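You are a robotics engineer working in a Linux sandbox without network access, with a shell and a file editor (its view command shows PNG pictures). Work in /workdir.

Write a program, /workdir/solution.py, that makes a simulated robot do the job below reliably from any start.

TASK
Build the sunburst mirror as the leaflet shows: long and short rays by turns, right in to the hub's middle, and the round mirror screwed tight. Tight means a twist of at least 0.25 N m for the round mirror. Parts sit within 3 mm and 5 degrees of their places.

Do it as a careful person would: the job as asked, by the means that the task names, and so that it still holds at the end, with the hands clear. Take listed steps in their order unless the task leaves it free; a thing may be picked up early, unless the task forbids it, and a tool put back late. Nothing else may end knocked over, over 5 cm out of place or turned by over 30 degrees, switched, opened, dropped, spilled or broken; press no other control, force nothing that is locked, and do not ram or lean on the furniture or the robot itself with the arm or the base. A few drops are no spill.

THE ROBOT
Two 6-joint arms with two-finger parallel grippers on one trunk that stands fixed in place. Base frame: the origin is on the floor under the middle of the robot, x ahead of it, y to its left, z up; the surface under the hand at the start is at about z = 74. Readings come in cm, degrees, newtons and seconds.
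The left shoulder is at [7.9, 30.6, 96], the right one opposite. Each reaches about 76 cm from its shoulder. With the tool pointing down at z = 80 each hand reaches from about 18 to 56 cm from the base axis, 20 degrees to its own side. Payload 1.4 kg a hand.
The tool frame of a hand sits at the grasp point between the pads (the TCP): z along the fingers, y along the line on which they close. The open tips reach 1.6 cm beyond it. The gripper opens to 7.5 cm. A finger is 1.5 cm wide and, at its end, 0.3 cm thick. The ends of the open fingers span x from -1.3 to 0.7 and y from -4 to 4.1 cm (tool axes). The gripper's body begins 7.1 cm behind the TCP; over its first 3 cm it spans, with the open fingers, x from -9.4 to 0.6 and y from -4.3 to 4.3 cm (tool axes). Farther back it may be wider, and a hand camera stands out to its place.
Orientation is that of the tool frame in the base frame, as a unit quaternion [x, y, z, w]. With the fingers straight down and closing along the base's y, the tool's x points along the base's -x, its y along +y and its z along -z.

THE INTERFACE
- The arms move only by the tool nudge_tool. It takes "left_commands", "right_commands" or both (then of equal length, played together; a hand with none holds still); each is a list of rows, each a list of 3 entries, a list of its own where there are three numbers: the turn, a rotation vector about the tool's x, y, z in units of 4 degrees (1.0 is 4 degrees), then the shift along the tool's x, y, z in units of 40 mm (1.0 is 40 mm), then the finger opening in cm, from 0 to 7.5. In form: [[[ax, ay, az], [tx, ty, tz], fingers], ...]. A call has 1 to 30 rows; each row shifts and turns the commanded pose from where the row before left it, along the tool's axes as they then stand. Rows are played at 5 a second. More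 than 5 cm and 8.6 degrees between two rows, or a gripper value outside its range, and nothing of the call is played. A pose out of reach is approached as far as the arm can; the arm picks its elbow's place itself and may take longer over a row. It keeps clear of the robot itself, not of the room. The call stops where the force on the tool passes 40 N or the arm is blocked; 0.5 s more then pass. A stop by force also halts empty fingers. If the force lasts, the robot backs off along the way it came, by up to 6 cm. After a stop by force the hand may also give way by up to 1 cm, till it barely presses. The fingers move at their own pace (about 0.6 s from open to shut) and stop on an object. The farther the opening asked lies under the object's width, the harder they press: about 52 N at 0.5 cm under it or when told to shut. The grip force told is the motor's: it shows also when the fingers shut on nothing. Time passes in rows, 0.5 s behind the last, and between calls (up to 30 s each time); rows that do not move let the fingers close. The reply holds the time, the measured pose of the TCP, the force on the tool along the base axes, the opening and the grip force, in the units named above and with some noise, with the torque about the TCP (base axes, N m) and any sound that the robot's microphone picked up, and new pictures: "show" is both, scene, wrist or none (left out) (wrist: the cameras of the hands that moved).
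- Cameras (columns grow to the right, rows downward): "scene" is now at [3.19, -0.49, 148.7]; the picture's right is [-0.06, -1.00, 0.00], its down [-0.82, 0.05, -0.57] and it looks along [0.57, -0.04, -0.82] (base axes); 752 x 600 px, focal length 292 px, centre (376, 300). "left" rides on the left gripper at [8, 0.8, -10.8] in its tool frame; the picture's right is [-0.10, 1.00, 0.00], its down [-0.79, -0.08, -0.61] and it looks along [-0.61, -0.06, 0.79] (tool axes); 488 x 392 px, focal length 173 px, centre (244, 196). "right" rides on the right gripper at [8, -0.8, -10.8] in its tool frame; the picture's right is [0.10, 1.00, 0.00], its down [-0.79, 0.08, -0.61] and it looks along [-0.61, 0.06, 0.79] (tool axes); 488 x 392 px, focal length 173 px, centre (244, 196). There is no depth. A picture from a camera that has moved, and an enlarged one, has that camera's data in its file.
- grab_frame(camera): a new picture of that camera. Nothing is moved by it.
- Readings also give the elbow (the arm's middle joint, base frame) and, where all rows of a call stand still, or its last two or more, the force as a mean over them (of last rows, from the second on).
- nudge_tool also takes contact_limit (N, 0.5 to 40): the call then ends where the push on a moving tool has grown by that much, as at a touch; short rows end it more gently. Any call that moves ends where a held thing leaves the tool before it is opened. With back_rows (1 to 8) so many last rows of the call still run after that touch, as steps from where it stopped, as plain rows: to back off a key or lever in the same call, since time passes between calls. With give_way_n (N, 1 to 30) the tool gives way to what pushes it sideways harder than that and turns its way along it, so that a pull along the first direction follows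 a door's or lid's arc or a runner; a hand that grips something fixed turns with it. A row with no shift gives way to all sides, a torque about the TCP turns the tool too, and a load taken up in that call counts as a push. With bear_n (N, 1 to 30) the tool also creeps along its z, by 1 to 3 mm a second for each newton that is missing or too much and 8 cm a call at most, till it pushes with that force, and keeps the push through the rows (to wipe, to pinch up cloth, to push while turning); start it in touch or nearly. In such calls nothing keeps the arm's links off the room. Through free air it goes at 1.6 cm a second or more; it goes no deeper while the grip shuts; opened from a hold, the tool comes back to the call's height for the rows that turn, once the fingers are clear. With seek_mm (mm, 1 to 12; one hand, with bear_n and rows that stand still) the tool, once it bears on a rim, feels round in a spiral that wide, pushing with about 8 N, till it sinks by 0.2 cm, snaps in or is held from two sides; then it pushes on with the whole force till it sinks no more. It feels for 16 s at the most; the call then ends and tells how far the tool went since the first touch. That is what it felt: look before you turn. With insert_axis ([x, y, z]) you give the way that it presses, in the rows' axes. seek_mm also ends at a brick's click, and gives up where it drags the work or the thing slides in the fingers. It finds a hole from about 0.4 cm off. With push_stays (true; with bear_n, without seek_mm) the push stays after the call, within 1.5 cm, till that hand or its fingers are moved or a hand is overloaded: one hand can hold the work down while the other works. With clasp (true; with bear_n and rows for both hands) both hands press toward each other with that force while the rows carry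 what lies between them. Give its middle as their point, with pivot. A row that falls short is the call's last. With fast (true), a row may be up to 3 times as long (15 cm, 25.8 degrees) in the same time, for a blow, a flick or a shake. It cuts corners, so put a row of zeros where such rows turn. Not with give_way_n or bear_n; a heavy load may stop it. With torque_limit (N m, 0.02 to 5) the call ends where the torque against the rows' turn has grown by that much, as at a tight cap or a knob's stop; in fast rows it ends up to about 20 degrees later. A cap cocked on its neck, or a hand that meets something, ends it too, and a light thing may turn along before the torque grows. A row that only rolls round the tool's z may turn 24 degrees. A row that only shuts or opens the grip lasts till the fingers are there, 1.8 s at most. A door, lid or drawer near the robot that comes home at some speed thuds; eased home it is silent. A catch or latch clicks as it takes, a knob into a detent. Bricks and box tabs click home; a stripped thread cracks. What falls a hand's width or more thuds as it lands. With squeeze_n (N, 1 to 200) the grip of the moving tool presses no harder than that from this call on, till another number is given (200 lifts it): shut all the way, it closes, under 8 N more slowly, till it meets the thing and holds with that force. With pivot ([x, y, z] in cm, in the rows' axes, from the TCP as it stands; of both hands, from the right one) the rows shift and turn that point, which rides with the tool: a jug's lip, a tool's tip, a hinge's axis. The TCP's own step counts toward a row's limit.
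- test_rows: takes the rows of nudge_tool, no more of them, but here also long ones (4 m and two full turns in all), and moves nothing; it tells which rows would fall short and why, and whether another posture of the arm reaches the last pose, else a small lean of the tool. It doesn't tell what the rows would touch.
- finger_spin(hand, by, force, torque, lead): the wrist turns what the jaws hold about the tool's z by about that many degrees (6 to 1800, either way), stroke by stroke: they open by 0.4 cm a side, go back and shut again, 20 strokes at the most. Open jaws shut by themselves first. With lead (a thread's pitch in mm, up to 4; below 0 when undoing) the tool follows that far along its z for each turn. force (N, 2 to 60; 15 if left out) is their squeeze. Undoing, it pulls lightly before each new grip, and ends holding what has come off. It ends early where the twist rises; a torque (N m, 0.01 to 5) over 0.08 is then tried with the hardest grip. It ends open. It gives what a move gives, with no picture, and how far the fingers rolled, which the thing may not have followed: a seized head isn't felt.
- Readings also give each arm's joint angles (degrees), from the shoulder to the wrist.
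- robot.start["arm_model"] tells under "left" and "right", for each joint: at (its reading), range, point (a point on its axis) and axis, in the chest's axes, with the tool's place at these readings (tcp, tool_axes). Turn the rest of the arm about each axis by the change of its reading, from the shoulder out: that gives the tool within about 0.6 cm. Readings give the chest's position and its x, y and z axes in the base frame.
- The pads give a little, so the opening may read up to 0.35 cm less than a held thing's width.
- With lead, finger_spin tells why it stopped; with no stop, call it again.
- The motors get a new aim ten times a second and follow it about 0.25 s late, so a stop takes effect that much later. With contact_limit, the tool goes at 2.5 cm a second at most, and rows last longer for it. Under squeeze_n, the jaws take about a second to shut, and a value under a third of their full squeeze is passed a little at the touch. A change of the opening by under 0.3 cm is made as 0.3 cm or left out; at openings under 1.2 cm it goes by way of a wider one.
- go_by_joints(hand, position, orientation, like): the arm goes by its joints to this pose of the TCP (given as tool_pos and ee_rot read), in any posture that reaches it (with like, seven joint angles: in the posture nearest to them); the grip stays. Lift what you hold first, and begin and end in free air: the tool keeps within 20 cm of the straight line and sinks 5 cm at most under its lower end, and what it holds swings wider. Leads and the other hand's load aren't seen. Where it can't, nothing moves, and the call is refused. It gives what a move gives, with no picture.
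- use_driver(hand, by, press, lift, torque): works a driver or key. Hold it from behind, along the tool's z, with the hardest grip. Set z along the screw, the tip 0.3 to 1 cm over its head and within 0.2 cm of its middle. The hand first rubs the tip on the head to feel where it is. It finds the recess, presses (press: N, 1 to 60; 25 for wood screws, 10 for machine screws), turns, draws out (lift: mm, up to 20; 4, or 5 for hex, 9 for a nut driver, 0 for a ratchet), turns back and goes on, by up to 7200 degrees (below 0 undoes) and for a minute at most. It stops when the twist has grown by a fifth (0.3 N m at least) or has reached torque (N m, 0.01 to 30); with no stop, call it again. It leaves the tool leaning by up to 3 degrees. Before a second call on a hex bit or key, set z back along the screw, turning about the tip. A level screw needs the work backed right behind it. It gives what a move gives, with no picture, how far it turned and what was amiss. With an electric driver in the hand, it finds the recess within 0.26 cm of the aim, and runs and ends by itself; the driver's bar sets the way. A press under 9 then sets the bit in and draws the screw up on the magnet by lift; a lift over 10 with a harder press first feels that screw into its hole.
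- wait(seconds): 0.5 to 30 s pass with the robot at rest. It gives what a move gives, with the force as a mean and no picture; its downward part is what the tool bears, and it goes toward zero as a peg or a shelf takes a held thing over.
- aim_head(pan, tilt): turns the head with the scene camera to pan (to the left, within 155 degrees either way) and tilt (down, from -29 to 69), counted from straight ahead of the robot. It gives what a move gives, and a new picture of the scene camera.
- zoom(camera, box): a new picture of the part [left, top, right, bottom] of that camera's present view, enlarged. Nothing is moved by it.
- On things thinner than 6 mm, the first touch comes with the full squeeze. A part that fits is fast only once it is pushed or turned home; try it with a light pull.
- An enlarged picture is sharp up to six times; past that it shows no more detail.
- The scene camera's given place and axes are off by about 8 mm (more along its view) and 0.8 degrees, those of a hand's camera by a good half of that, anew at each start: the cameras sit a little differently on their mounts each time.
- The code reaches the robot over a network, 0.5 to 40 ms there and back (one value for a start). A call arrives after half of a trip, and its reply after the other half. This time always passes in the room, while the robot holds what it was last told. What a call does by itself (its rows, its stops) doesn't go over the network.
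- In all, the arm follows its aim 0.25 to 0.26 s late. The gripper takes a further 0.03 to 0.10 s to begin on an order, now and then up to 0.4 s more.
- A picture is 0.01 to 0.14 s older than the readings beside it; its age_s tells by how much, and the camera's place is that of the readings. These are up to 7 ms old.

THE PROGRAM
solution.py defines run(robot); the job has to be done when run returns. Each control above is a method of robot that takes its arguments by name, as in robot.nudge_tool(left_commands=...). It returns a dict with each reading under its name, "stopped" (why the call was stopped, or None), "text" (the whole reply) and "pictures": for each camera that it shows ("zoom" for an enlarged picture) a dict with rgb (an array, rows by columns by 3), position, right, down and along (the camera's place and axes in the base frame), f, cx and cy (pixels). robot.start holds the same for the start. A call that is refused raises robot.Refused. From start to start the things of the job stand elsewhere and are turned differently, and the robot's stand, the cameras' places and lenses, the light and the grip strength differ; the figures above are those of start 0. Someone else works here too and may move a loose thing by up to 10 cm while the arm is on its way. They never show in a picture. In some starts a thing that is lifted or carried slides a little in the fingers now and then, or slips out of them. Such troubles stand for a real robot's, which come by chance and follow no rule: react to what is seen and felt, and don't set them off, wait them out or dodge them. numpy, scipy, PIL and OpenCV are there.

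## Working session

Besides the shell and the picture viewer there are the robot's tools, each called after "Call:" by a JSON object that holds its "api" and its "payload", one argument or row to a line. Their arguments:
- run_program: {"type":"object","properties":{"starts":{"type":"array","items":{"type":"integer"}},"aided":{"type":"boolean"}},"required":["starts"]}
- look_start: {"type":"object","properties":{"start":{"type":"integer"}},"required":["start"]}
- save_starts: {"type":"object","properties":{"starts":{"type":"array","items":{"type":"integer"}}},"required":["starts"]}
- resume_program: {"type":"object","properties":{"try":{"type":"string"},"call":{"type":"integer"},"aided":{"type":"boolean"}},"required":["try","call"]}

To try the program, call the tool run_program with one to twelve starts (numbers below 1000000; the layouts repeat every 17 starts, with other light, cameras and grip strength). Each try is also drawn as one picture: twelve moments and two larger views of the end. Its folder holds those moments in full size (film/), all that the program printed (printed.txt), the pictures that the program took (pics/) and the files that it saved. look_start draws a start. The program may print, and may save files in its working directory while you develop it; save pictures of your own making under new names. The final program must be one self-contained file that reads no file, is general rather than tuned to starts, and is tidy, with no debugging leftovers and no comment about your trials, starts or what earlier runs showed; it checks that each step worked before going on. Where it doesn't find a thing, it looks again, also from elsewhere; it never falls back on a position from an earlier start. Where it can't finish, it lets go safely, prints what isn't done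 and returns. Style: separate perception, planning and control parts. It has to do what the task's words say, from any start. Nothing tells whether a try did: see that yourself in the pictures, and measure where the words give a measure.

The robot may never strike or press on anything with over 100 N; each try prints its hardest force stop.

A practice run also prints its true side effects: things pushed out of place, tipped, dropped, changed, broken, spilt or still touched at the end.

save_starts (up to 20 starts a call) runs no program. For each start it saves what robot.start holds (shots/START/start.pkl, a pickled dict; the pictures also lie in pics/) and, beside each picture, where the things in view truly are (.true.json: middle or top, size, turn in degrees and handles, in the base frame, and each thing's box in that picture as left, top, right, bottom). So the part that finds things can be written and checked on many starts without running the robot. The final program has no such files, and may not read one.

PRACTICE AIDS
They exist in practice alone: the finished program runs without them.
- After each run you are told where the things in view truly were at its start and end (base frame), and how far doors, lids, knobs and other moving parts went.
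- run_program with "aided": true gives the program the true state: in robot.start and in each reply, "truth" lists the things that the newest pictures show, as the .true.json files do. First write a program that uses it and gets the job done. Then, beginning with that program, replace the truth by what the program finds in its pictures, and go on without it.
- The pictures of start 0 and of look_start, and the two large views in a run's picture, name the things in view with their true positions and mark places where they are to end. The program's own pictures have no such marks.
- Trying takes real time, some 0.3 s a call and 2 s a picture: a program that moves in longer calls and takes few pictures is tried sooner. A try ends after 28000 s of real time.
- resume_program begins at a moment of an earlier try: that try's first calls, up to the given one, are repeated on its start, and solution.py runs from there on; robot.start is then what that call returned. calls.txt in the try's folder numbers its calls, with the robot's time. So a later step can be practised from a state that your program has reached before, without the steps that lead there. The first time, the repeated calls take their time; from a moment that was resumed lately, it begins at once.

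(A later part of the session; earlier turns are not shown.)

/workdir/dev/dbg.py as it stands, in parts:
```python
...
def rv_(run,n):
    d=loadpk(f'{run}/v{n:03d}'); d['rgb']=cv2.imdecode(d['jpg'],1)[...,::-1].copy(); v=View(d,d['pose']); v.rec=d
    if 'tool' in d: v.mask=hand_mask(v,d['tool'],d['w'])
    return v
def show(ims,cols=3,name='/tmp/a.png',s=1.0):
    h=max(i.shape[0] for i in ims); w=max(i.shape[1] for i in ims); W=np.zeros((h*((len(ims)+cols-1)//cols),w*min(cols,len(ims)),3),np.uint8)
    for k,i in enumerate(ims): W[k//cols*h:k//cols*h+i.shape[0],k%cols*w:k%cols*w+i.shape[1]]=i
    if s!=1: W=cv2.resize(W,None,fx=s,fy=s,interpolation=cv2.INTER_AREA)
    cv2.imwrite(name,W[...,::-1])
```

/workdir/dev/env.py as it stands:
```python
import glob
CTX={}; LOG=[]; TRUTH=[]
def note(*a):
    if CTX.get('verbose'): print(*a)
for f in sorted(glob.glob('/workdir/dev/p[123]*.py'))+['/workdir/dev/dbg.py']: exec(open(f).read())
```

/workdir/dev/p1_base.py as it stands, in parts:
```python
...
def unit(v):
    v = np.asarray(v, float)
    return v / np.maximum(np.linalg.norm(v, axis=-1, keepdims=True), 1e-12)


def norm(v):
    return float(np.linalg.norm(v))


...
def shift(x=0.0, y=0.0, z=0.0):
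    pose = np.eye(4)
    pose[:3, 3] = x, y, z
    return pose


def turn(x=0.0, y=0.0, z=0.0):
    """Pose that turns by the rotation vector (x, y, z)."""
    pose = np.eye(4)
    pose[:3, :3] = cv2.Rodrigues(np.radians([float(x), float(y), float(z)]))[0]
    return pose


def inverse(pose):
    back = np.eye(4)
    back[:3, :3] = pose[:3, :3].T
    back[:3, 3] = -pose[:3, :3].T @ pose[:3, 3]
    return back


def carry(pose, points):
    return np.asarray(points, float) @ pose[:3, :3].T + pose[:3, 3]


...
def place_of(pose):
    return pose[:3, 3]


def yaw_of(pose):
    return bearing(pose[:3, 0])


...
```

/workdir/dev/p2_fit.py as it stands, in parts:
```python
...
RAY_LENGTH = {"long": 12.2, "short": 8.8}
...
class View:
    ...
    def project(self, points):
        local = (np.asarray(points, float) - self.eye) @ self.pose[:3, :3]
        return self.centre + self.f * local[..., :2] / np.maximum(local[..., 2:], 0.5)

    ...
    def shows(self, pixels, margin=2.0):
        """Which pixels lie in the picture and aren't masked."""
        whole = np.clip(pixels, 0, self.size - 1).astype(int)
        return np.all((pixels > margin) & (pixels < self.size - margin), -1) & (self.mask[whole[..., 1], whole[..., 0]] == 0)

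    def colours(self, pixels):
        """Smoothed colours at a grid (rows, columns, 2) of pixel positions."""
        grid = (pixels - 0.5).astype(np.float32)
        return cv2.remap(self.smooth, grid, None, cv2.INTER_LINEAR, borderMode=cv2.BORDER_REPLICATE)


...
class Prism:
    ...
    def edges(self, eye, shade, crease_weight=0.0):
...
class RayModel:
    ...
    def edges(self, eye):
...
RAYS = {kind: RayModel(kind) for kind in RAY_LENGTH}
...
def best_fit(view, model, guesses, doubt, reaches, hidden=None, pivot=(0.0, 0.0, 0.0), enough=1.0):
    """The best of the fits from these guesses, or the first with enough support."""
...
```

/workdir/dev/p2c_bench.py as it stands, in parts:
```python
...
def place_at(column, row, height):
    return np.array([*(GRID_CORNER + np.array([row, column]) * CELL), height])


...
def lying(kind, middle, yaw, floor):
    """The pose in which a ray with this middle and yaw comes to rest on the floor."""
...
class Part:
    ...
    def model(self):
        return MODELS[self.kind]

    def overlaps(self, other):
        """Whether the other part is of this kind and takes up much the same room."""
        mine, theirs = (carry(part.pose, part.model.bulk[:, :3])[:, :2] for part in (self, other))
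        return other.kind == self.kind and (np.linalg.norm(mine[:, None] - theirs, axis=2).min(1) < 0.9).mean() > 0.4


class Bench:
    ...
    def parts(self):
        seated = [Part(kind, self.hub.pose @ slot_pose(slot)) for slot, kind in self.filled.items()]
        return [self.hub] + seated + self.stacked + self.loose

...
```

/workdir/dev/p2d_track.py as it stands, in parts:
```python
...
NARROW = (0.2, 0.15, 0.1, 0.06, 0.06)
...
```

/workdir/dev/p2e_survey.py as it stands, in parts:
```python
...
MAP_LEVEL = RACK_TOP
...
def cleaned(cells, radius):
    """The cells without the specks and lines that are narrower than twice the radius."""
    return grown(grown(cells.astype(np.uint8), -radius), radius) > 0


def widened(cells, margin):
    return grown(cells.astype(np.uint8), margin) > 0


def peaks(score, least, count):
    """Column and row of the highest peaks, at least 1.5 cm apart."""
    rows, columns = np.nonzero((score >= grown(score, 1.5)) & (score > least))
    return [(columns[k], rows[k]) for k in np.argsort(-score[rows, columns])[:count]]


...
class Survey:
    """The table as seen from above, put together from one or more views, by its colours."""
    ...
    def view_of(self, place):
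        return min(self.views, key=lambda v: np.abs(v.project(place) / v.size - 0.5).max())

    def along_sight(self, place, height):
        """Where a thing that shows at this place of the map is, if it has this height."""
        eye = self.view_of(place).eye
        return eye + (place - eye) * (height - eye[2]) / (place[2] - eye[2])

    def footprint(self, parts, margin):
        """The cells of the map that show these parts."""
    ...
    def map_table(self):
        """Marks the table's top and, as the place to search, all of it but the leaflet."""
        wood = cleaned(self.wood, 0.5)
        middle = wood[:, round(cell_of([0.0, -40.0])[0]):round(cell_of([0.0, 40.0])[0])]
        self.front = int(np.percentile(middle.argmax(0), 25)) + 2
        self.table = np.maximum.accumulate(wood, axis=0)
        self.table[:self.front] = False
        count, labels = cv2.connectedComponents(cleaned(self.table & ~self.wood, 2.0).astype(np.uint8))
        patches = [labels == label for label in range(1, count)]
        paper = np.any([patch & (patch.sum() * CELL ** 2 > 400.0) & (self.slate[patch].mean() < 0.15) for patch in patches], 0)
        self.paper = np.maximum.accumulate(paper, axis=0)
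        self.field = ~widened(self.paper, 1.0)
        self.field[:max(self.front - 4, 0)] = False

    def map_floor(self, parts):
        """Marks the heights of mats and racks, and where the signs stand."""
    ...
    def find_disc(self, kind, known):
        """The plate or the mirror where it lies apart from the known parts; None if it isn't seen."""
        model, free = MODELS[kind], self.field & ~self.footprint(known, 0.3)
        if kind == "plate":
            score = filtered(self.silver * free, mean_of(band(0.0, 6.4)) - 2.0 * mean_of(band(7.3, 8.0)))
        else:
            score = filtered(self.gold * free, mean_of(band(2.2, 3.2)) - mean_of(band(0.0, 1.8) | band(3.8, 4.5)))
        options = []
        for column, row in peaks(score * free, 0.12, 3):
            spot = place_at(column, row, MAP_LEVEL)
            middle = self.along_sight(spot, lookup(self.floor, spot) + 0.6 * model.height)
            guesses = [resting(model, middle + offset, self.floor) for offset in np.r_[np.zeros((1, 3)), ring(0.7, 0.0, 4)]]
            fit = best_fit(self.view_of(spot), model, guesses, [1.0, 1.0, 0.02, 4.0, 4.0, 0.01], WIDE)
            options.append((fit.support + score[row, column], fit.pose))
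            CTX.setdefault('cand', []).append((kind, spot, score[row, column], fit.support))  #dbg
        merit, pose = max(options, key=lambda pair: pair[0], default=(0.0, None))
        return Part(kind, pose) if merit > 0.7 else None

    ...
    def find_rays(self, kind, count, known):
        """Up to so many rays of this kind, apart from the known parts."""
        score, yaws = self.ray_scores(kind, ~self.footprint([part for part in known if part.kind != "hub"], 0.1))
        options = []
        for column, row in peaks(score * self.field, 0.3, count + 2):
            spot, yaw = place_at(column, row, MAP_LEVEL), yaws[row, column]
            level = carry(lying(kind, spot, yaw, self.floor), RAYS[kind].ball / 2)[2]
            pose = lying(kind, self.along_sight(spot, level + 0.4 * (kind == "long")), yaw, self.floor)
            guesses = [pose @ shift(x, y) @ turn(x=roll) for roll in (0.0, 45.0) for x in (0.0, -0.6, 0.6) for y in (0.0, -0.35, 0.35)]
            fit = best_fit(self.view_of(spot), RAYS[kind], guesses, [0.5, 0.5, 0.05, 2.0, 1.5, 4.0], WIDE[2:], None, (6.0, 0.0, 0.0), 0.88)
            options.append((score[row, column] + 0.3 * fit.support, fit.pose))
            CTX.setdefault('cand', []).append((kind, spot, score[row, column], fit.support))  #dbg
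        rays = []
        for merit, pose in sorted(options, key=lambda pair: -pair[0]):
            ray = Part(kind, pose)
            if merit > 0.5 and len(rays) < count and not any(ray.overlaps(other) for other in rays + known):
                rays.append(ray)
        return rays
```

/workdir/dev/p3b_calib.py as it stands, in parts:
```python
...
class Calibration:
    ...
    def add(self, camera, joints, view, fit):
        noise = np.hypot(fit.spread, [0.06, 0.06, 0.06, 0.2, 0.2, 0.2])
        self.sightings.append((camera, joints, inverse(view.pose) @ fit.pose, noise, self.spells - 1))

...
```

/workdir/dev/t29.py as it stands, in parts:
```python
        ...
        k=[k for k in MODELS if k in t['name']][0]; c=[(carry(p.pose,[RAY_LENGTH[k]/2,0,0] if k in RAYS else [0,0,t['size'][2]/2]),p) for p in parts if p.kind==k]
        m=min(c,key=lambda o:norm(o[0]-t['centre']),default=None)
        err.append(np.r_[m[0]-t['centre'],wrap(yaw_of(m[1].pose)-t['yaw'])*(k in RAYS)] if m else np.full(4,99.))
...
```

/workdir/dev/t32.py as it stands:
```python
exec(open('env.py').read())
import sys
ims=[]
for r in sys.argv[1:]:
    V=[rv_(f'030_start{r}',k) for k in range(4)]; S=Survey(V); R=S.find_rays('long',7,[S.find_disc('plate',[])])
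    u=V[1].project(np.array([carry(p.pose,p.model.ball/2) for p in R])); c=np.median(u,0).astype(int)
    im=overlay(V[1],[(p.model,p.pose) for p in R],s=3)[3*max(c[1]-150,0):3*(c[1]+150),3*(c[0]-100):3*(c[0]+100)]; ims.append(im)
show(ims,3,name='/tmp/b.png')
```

View /tmp/b.png

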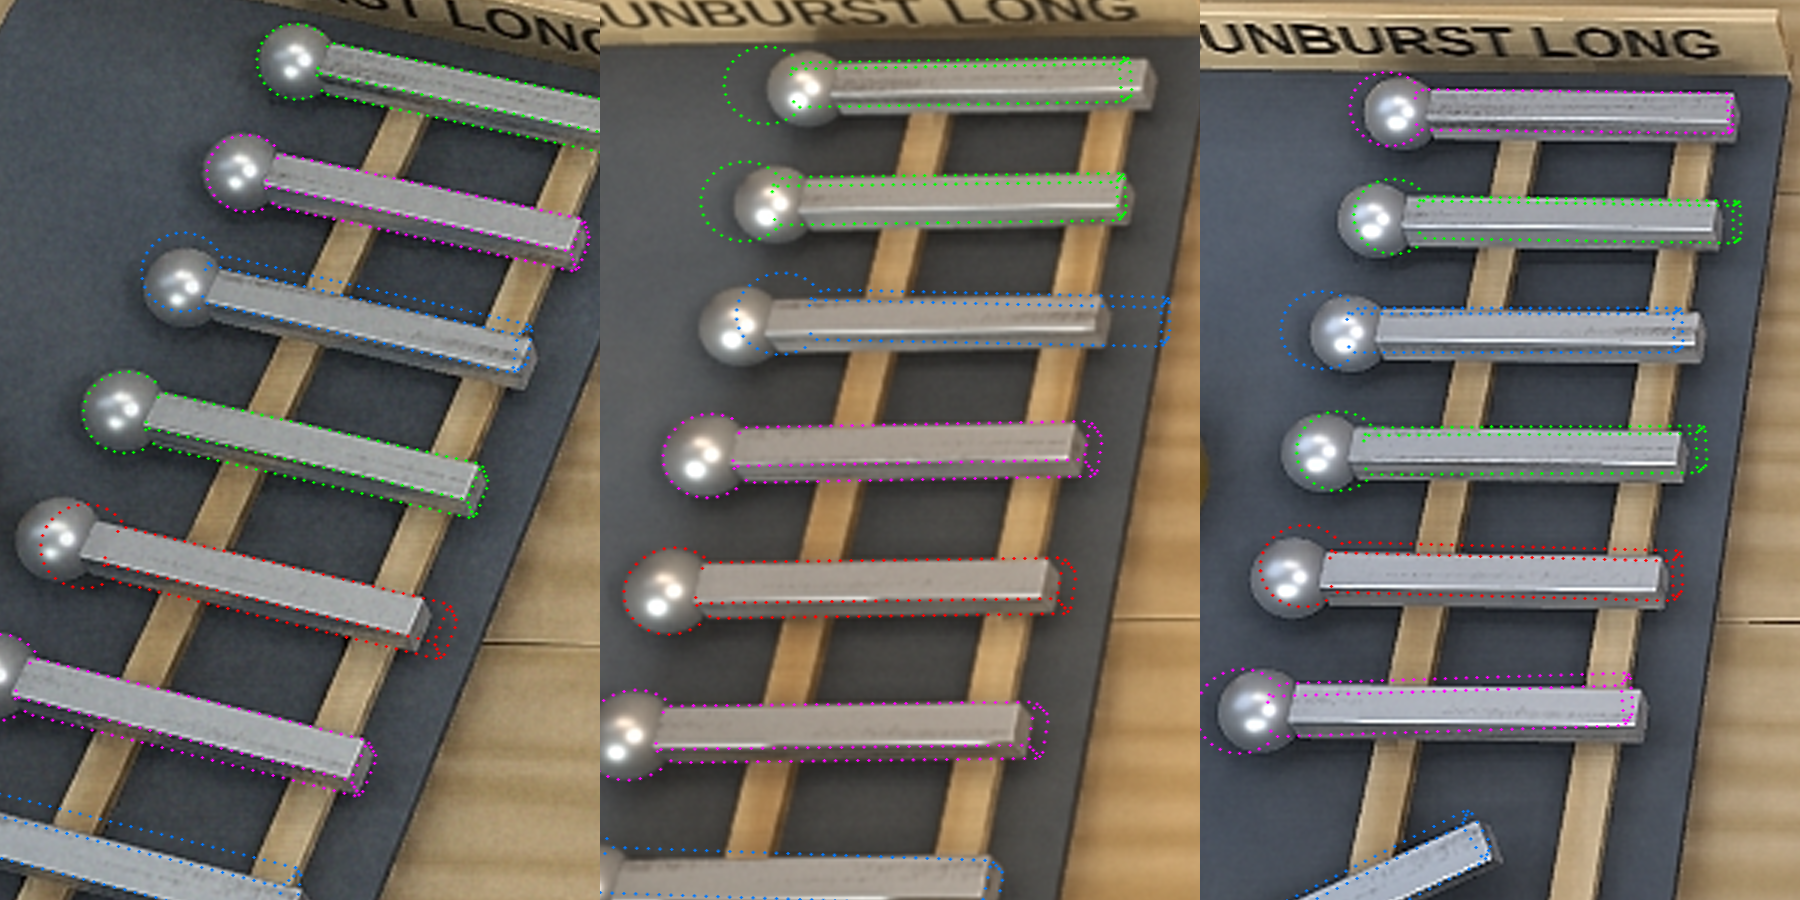

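```bash
cd /workdir/dev; python - <<'E'
s=open('p2_fit.py').read()
s=s.rstrip('\n')+'''


def moves_about(pivot, along, across, yaws):
    """All small moves in the level that are made up of these shifts and turns about the pivot."""
    turns = np.array([shift(*pivot) @ turn(z=yaw) @ inverse(shift(*pivot)) for yaw in yaws])
    return np.concatenate([shift(x, y) @ turns for x in along for y in across])


def scan(view, model, guess, moves, step):
    """The guess after the move that brings most of the model's edges onto edges, weak or strong."""
    table = model.edges(carry(inverse(guess), view.eye))
    points = carry(guess, table[:, :3])
    along = view.project(points + step * table[:, 3:6] @ guess[:3, :3].T) - view.project(points)
    normals = unit(along[:, ::-1] * [1, -1]) * max(1.0, 0.6 * step * view.f / norm(view.eye - place_of(guess)))
    poses = guess @ moves
    pixels = view.project(table[:, :3] @ poses[:, :3, :3].transpose(0, 2, 1) + poses[:, None, :3, 3])
    inner, outer = view.colours(pixels - normals), view.colours(pixels + normals)
    contrast = np.linalg.norm(inner - outer, axis=2) / (inner.mean(2) + outer.mean(2) + 50.0)
    return poses[((contrast / (contrast + 0.08) * view.shows(pixels)) @ table[:, 10]).argmax()]


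'''
open('p2_fit.py','w').write(s)
s=open('p2e_survey.py').read()
a=s.index("            guesses = [pose @ shift(x, y) @ turn(x=roll)"); b=s.index("            options.append((score[row, column] + 0.3")
s=s[:a]+'''            view = self.view_of(spot)
            guesses = [scan(view, model, pose, moves @ turn(x=roll), 0.15) for roll in (0.0, 45.0)]
            fit = best_fit(view, model, guesses, [0.3, 0.3, 0.05, 2.0, 1.5, 2.0], NARROW[1:], None, pivot, 0.85)
'''+s[b:]
s=s.replace("guesses = [scan(view, model, pose, moves @ turn(x=roll), 0.15)","guesses = [scan(view, model, pose @ turn(x=roll), turn(x=-roll) @ moves @ turn(x=roll), 0.15)")
s=s.replace('''        options = []
        for column, row in peaks(score * self.field, 0.3, count + 2):''','''        model, pivot, options = RAYS[kind], (RAY_LENGTH[kind] / 2, 0.0, 0.0), []
        moves = moves_about(pivot, np.linspace(-1.2, 1.2, 15), np.linspace(-0.6, 0.6, 9), np.linspace(-6.0, 6.0, 9))
        for column, row in peaks(score * self.field, 0.3, count + 2):''').replace("RAYS[kind].ball / 2","pivot")
open('p2e_survey.py','w').write(s)
E
python t29.py $(cd ../runs; ls -d 030_*) 2>&1 | cut -c1-400; python t32.py 34 40 42
```

```text
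34 17 16 3.1s [ 0.32 -1.18 -0.   -1.11] [('long ray', [28.3, 27.4, 76.0], array([ 1.1,  1. , -0.2,  0.2]))]
    long (0.87, 0.54) (0.86, 0.65) (0.49, 0.46) (0.48, 0.63)    short (0.96, 0.93) (0.94, 0.87)    plate (0.91, 0.72) (0.19, 0.5) (0.19, 0.07)    mirror (0.44, 0.97) (0.44, 0.97) (0.15, 0.25)[1, 0]
35 17 16 3.1s [ 0.82 -0.51 -0.   -0.12] []
    long (0.82, 0.87) (0.81, 0.66) (0.53, 0.72) (0.5, 0.59)    short (0.96, 0.82) (0.91, 0.83) (0.34, 0.47)    plate (0.93, 0.66) (0.93, 0.66) (0.21, 0.3)    mirror (0.45, 0.97) (0.45, 0.97) (0.15, 0.26)[1, 2]
36 17 16 2.9s [-0.24 -0.53 -0.    0.49] [('long ray', [21.3, 29.0, 75.8], array([   4.6,   -4.8,    0.2, -180.1]))]
    long (0.79, 0.52) (0.74, 0.54) (0.7, 0.67) (0.7, 0.56)    short (0.97, 0.77) (0.92, 0.86)    plate (0.92, 0.61) (0.33, 0.38) (0.27, 0.4)    mirror (0.44, 0.54) (0.44, 0.54) (0.41, 0.7)[1, 4]
37 17 16 2.9s [ 0.51 -1.21 -0.    0.1 ] []
    long (0.83, 0.8) (0.81, 0.91) (0.54, 0.71) (0.47, 0.8)    short (0.95, 0.96) (0.92, 0.99)    plate (0.95, 0.88) (0.23, 0.31) (0.19, 0.46)    mirror (0.44, 0.79) (0.44, 0.79) (0.17, 0.68)[2, 2]
38 17 16 3.0s [ 1.73  0.37 -0.    0.  ] []
    long (0.88, 0.58) (0.87, 0.53) (0.53, 0.43) (0.52, 0.68)    short (0.95, 0.82) (0.92, 0.99)    plate (0.94, 0.7) (0.3, 0.46) (0.27, 0.39)    mirror (0.44, 0.98) (0.44, 0.98) (0.29, 0.57)[2, 14]
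39 17 16 3.1s [-0.27  0.13 -0.    0.04] []
    long (0.84, 0.52) (0.82, 0.72) (0.59, 0.64) (0.45, 0.65)    short (0.95, 1.0) (0.9, 0.71) (0.55, 0.65) (0.49, 0.57)    plate (0.91, 0.66) (0.18, 0.34) (0.17, 0.36)    mirror (0.47, 0.96) (0.47, 0.96) (0.18, 0.47)[2, 1]
40 17 16 2.9s [-1.39 -0.61 -0.05  1.27] [('long ray', [49.0, 35.4, 76.0], array([ 3.5, -0.1,  0. ,  2. ]))]
    long (0.88, 0.81) (0.84, 0.61) (0.54, 0.67) (0.53, 0.63)    short (0.96, 0.85) (0.94, 0.91)    plate (0.93, 0.78) (0.27, 0.37) (0.27, 0.36)    mirror (0.43, 0.72) (0.43, 0.72) (0.26, 0.55)[2, 11]
41 17 16 2.8s [ 1.94  0.02 -0.    0.45] [('short ray', [31.7, -27.1, 76.0], array([ 0. , -0. , -0.1, -5.3])), ('short ray', [49.1, -31.4, 76.0], array([-4.1, -0.1,  0. , -0.3])), ('long ray', [53.7, 28.6, 76.0], array([-3.9, -0.4, -0. ,  1.4]))]
    long (0.84, 0.64) (0.83, 0.59) (0.51, 0.77) (0.46, 0.82)    short (0.97, 0.87) (0.9, 0.99)    plate (0.92, 0.72) (0.2, 0.54) (0.2, 0.36)    mirror (0.23, 0.88) (0.23, 0.88)[1, 3]
42 17 16 2.9s [ 0.57  0.28 -0.02 -0.44] []
    long (0.92, 0.54) (0.83, 0.63) (0.53, 0.69) (0.52, 0.81)    short (0.95, 0.81) (0.94, 0.84)    plate (0.89, 0.64) (0.22, 0.4) (0.21, 0.53)    mirror (0.43, 0.96) (0.43, 0.96) (0.15, 0.31)[2, 2]
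```

View /tmp/b.png

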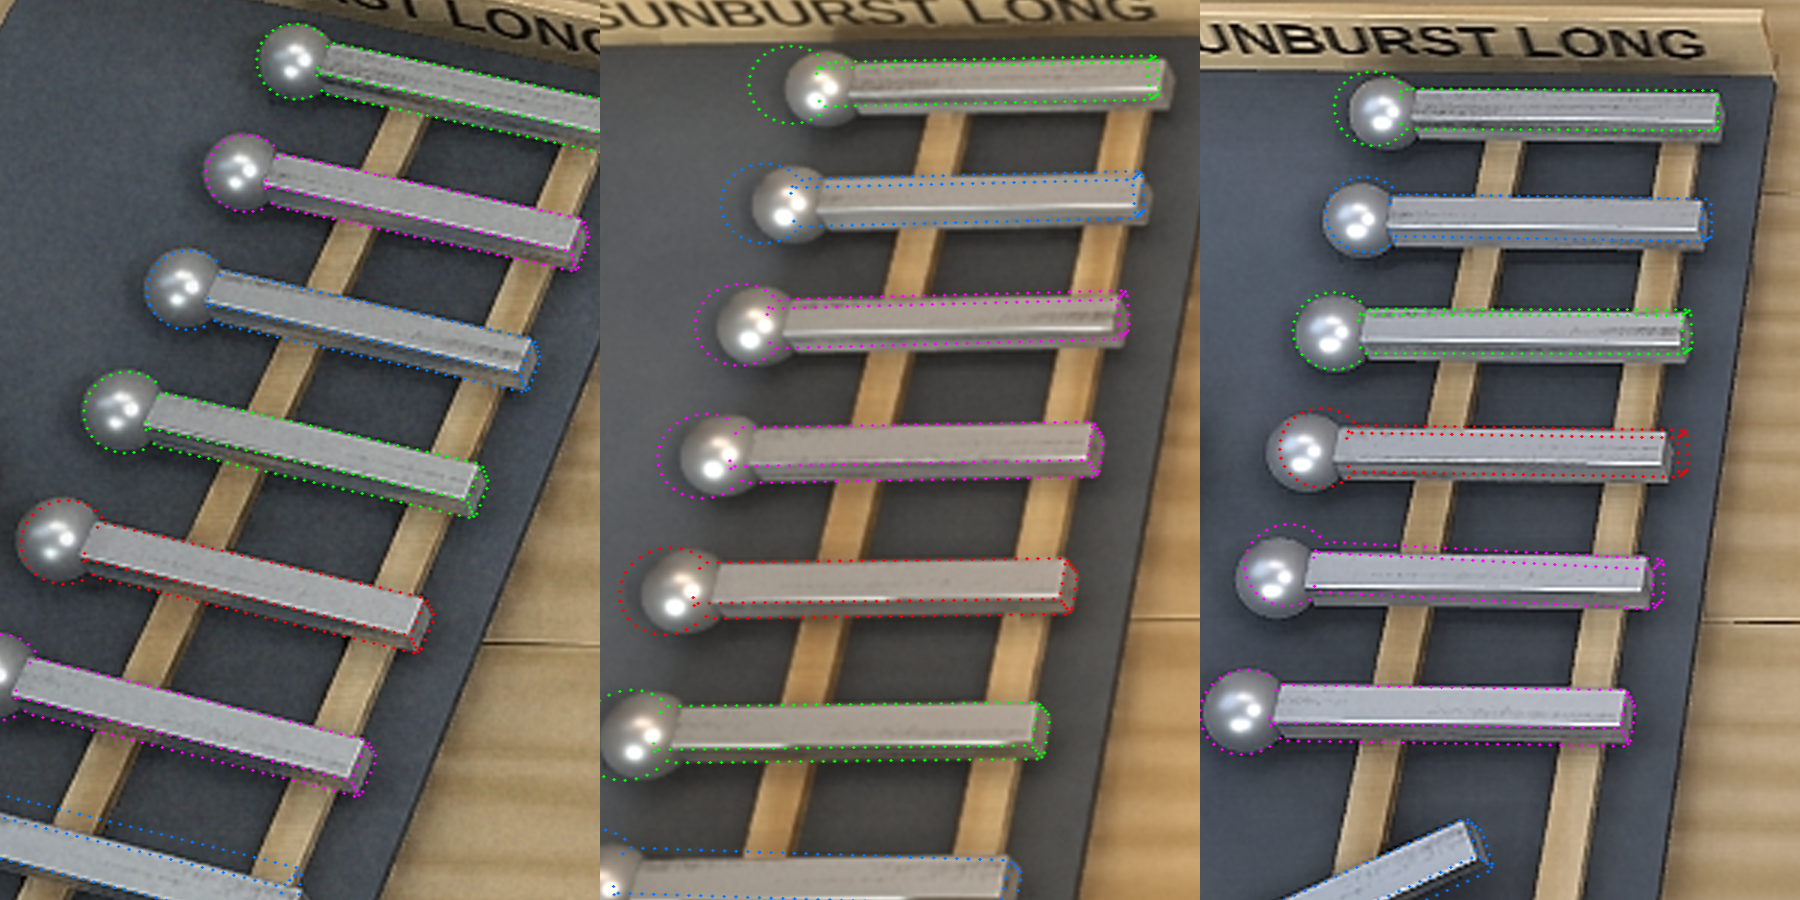

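```bash
cd /workdir/dev; python - <<'E'
import json,glob,pickle
for s in range(17):
    f=sorted(glob.glob(f'../shots/{s}/pics/*scene*.true.json'))[0]; T=json.load(open(f)); T=T if isinstance(T,list) else T.get('things',T)
    d={}
    for t in T:
        if 'board' not in t['name'] and 'leaf' not in t['name']: d.setdefault(t['name'],set()).add(tuple(t['size']))
    print(s,{k[:7]:sorted(v)[:2] for k,v in sorted(d.items())})
for s in range(34,43):
    T=pickle.load(open(f'../runs/030_start{s}/truth.pkl','rb')); print(s,{tuple(t['size']) for t in T if 'ray' in t['name']})
E
```

```text
0 {'long ra': [(12.2, 2.4, 2.4)], 'pearl r': [(13.2, 13.2, 1.4)], 'short r': [(8.8, 2.4, 2.4)], 'slotted': [(13.6, 13.6, 3.3)]}
1 {'long ra': [(12.2, 2.4, 2.4)], 'pearl r': [(13.2, 13.2, 1.4)], 'short r': [(8.8, 2.4, 2.4)], 'slotted': [(13.6, 13.6, 3.3)]}
2 {'long ra': [(12.2, 2.4, 2.4)], 'pearl r': [(13.2, 13.2, 1.4)], 'short r': [(8.8, 2.4, 2.4)], 'slotted': [(13.6, 13.6, 3.3)]}
3 {'long ra': [(12.2, 2.4, 2.4)], 'pearl r': [(13.2, 13.2, 1.4)], 'short r': [(8.8, 2.4, 2.4)], 'slotted': [(13.6, 13.6, 3.3)]}
4 {'long ra': [(12.2, 2.4, 2.4)], 'pearl r': [(13.2, 13.2, 1.4)], 'short r': [(8.8, 2.4, 2.4)], 'slotted': [(13.6, 13.6, 3.3)]}
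5 {'long ra': [(12.2, 2.4, 2.4)], 'pearl r': [(13.2, 13.2, 1.4)], 'short r': [(8.8, 2.4, 2.4)], 'slotted': [(13.6, 13.6, 3.3)]}
6 {'long ra': [(12.2, 2.4, 2.4)], 'pearl r': [(13.2, 13.2, 1.4)], 'short r': [(8.8, 2.4, 2.4)], 'slotted': [(13.6, 13.6, 3.3)]}
7 {'long ra': [(12.2, 2.4, 2.4)], 'pearl r': [(13.2, 13.2, 1.4)], 'short r': [(8.8, 2.4, 2.4)], 'slotted': [(13.6, 13.6, 3.3)]}
8 {'long ra': [(12.2, 2.4, 2.4)], 'pearl r': [(13.2, 13.2, 1.4)], 'short r': [(8.8, 2.4, 2.4)], 'slotted': [(13.6, 13.6, 3.3)]}
9 {'long ra': [(12.2, 2.4, 2.4)], 'pearl r': [(13.2, 13.2, 1.4)], 'short r': [(8.8, 2.4, 2.4)], 'slotted': [(13.6, 13.6, 3.3)]}
10 {'long ra': [(12.2, 2.4, 2.4)], 'pearl r': [(13.2, 13.2, 1.4)], 'short r': [(8.8, 2.4, 2.4)], 'slotted': [(13.6, 13.6, 3.3)]}
11 {'long ra': [(12.2, 2.4, 2.4)], 'pearl r': [(13.2, 13.2, 1.4)], 'short r': [(8.8, 2.4, 2.4)], 'slotted': [(13.6, 13.6, 3.3)]}
12 {'long ra': [(12.2, 2.4, 2.4)], 'pearl r': [(13.2, 13.2, 1.4)], 'short r': [(8.8, 2.4, 2.4)], 'slotted': [(13.6, 13.6, 3.3)]}
13 {'long ra': [(12.2, 2.4, 2.4)], 'pearl r': [(13.2, 13.2, 1.4)], 'short r': [(8.8, 2.4, 2.4)], 'slotted': [(13.6, 13.6, 3.3)]}
14 {'long ra': [(12.2, 2.4, 2.4)], 'pearl r': [(13.2, 13.2, 1.4)], 'short r': [(8.8, 2.4, 2.4)], 'slotted': [(13.6, 13.6, 3.3)]}
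15 {'long ra': [(12.2, 2.4, 2.4)], 'pearl r': [(13.2, 13.2, 1.4)], 'short r': [(8.8, 2.4, 2.4)], 'slotted': [(13.6, 13.6, 3.3)]}
16 {'long ra': [(12.2, 2.4, 2.4)], 'pearl r': [(13.2, 13.2, 1.4)], 'short r': [(8.8, 2.4, 2.4)], 'slotted': [(13.6, 13.6, 3.3)]}
34 {(12.2, 2.4, 2.4), (8.8, 2.4, 2.4)}
35 {(12.2, 2.4, 2.4), (8.8, 2.4, 2.4)}
36 {(12.2, 2.4, 2.4), (8.8, 2.4, 2.4)}
37 {(12.2, 2.4, 2.4), (8.8, 2.4, 2.4)}
38 {(12.2, 2.4, 2.4), (8.8, 2.4, 2.4)}
39 {(12.2, 2.4, 2.4), (8.8, 2.4, 2.4)}
40 {(12.2, 2.4, 2.4), (8.8, 2.4, 2.4)}
41 {(12.2, 2.4, 2.4), (8.8, 2.4, 2.4)}
42 {(12.2, 2.4, 2.4), (8.8, 2.4, 2.4)}
```

```bash
cd /workdir/dev; python - <<'E'
s=open('p2e_survey.py').read()
a=s.index("        model, pivot, options = RAYS[kind]")
s=s[:a]+'''        model, middle, rays = RAYS[kind], (RAY_LENGTH[kind] / 2, 0.0, 0.0), []
        moves = moves_about(middle, np.linspace(-0.8, 0.8, 11), np.linspace(-0.45, 0.45, 7), np.linspace(-4.5, 4.5, 7))
        for column, row in peaks(score * self.field, 0.45, count + 4):
            spot, yaw = place_at(column, row, MAP_LEVEL), yaws[row, column]
            level = carry(lying(kind, spot, yaw, self.floor), middle)[2] + 0.3 * (kind == "long")
            pose = scan(self.view_of(spot), model, lying(kind, self.along_sight(spot, level), yaw, self.floor), moves, 0.15)
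            ray = Part(kind, lying(kind, carry(pose, middle), yaw_of(pose), self.floor))
            CTX.setdefault('cand', []).append((kind, spot, score[row, column], 0))  #dbg
            if len(rays) < count and not any(ray.overlaps(other) for other in rays + known):
                rays.append(ray)
        return rays
'''
open('p2e_survey.py','w').write(s)
s=open('t29.py').read()
s=s.replace("    err=[]\n","    err=[]; d0=[t for t in T if 'hub' in t['name']][0]['centre']-place_of(parts[0].pose); d0[2]=0\n").replace("norm(o[0]-t['centre'])","norm(o[0]+d0-t['centre'])")
open('t29.py','w').write(s)
E
python t29.py $(cd ../runs; ls -d 030_*) 2>&1 | cut -c1-400
```

```text
34 17 16 2.5s [ 0.32 -1.22  0.   -0.5 ] []
    long (0.87, 0) (0.86, 0) (0.49, 0) (0.48, 0)    short (0.96, 0) (0.94, 0)    plate (0.91, 0.72) (0.19, 0.5) (0.19, 0.07)    mirror (0.44, 0.97) (0.44, 0.97) (0.15, 0.25)[1, 0]
35 17 16 2.6s [ 0.84 -0.51  0.   -0.5 ] []
    long (0.82, 0) (0.81, 0) (0.53, 0) (0.5, 0)    short (0.96, 0) (0.91, 0)    plate (0.93, 0.66) (0.93, 0.66) (0.21, 0.3)    mirror (0.45, 0.97) (0.45, 0.97) (0.15, 0.26)[1, 2]
36 17 16 2.5s [-0.12 -0.5   0.   -0.5 ] [('long ray', [21.3, 29.0, 75.8], array([ 0.1, -1.1,  0.2, -0. ]))]
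    long (0.79, 0) (0.74, 0) (0.7, 0) (0.7, 0)    short (0.97, 0) (0.92, 0)    plate (0.92, 0.61) (0.33, 0.38) (0.27, 0.4)    mirror (0.44, 0.54) (0.44, 0.54) (0.41, 0.7)[1, 4]
37 17 16 2.5s [ 0.48 -1.31  0.    0.  ] []
    long (0.83, 0) (0.81, 0) (0.54, 0) (0.47, 0)    short (0.95, 0) (0.92, 0)    plate (0.95, 0.88) (0.23, 0.31) (0.19, 0.46)    mirror (0.44, 0.79) (0.44, 0.79) (0.17, 0.68)[2, 2]
38 17 16 2.5s [1.75 0.4  0.   0.  ] []
    long (0.88, 0) (0.87, 0) (0.53, 0) (0.52, 0)    short (0.95, 0) (0.92, 0)    plate (0.94, 0.7) (0.3, 0.46) (0.27, 0.39)    mirror (0.44, 0.98) (0.44, 0.98) (0.29, 0.57)[2, 14]
39 17 16 2.4s [-0.17  0.15  0.    0.  ] []
    long (0.84, 0) (0.82, 0) (0.59, 0) (0.45, 0)    short (0.95, 0) (0.9, 0) (0.55, 0) (0.49, 0)    plate (0.91, 0.66) (0.18, 0.34) (0.17, 0.36)    mirror (0.47, 0.96) (0.47, 0.96) (0.18, 0.47)[2, 1]
40 17 16 2.4s [-1.54 -0.6  -0.07  0.75] []
    long (0.88, 0) (0.84, 0) (0.54, 0) (0.53, 0)    short (0.96, 0) (0.94, 0)    plate (0.93, 0.78) (0.27, 0.37) (0.27, 0.36)    mirror (0.43, 0.72) (0.43, 0.72) (0.26, 0.55)[2, 11]
41 17 16 2.3s [1.93 0.07 0.   0.  ] [('short ray', [31.7, -27.1, 76.0], array([ 0. , -0.1, -0.1, -4.1]))]
    long (0.84, 0) (0.83, 0) (0.51, 0) (0.46, 0)    short (0.97, 0) (0.9, 0)    plate (0.92, 0.72) (0.2, 0.54) (0.2, 0.36)    mirror (0.23, 0.88) (0.23, 0.88)[1, 3]
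42 17 16 2.3s [0.55 0.28 0.   0.  ] []
    long (0.92, 0) (0.83, 0) (0.53, 0) (0.52, 0)    short (0.95, 0) (0.94, 0)    plate (0.89, 0.64) (0.22, 0.4) (0.21, 0.53)    mirror (0.43, 0.96) (0.43, 0.96) (0.15, 0.31)[2, 2]
```

View /tmp/a.png

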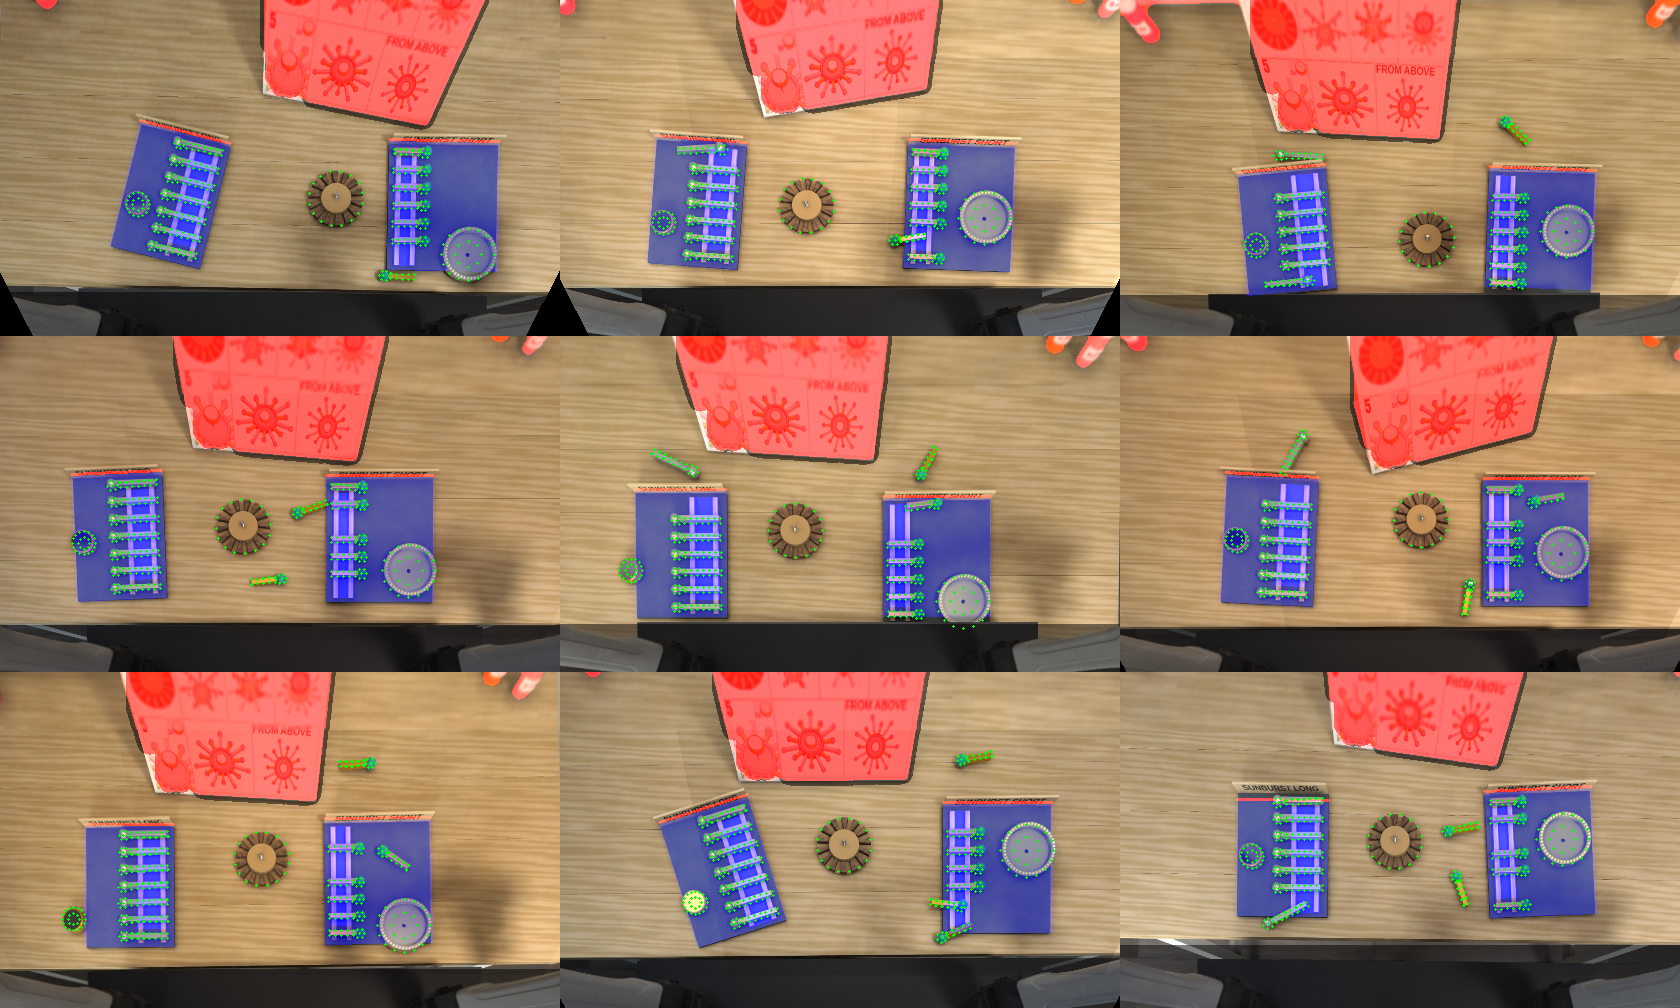

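```bash
cd /workdir/dev; python - <<'E'
s=open('p2e_survey.py').read()
s=s.replace("cv2.connectedComponents(cleaned(self.table & ~self.wood, 2.0).astype(np.uint8))","cv2.connectedComponents(cleaned(widened(self.table & ~wood, 0.5), 2.75).astype(np.uint8))")
open('p2e_survey.py','w').write(s)
exec(open('env.py').read())
ims=[]
for r in (36,42):
    V=[rv_(f'030_start{r}',k) for k in range(4)]; S=Survey(V); CTX['cand']=[]; P=[S.find_disc('plate',[])]; R=S.find_rays('long',7,P)
    print([(c[1][:2].round(),round(float(c[2]),2)) for c in CTX['cand'] if c[0]=='long'])
    S.map_floor(P+R)
    ims.append((np.dstack([S.slate*.6+.4*S.paper,S.silver,(S.floor>74.1)*.5+.5*S.footprint(R,.8)])*255).astype(np.uint8)[::-1,::-1])
show(ims,2,name='/tmp/b.png',s=1.7)
E
```

```text
[(array([43., 25.]), 0.88), (array([39., 25.]), 0.83), (array([53., 25.]), 0.8), (array([34., 25.]), 0.8), (array([30., 24.]), 0.8), (array([26., 24.]), 0.79), (array([22., 28.]), 0.74), (array([91., 64.]), 0.7), (array([91., 42.]), 0.68), (array([87., 38.]), 0.65), (array([91., 55.]), 0.64)]
[(array([56., 26.]), 0.97), (array([60., 26.]), 0.96), (array([42., 26.]), 0.95), (array([51., 26.]), 0.94), (array([47., 26.]), 0.94), (array([38., 26.]), 0.92), (array([32., 28.]), 0.83), (array([33., 26.]), 0.53), (array([24., 59.]), 0.47), (array([34., 24.]), 0.46), (array([24., 54.]), 0.45)]
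```

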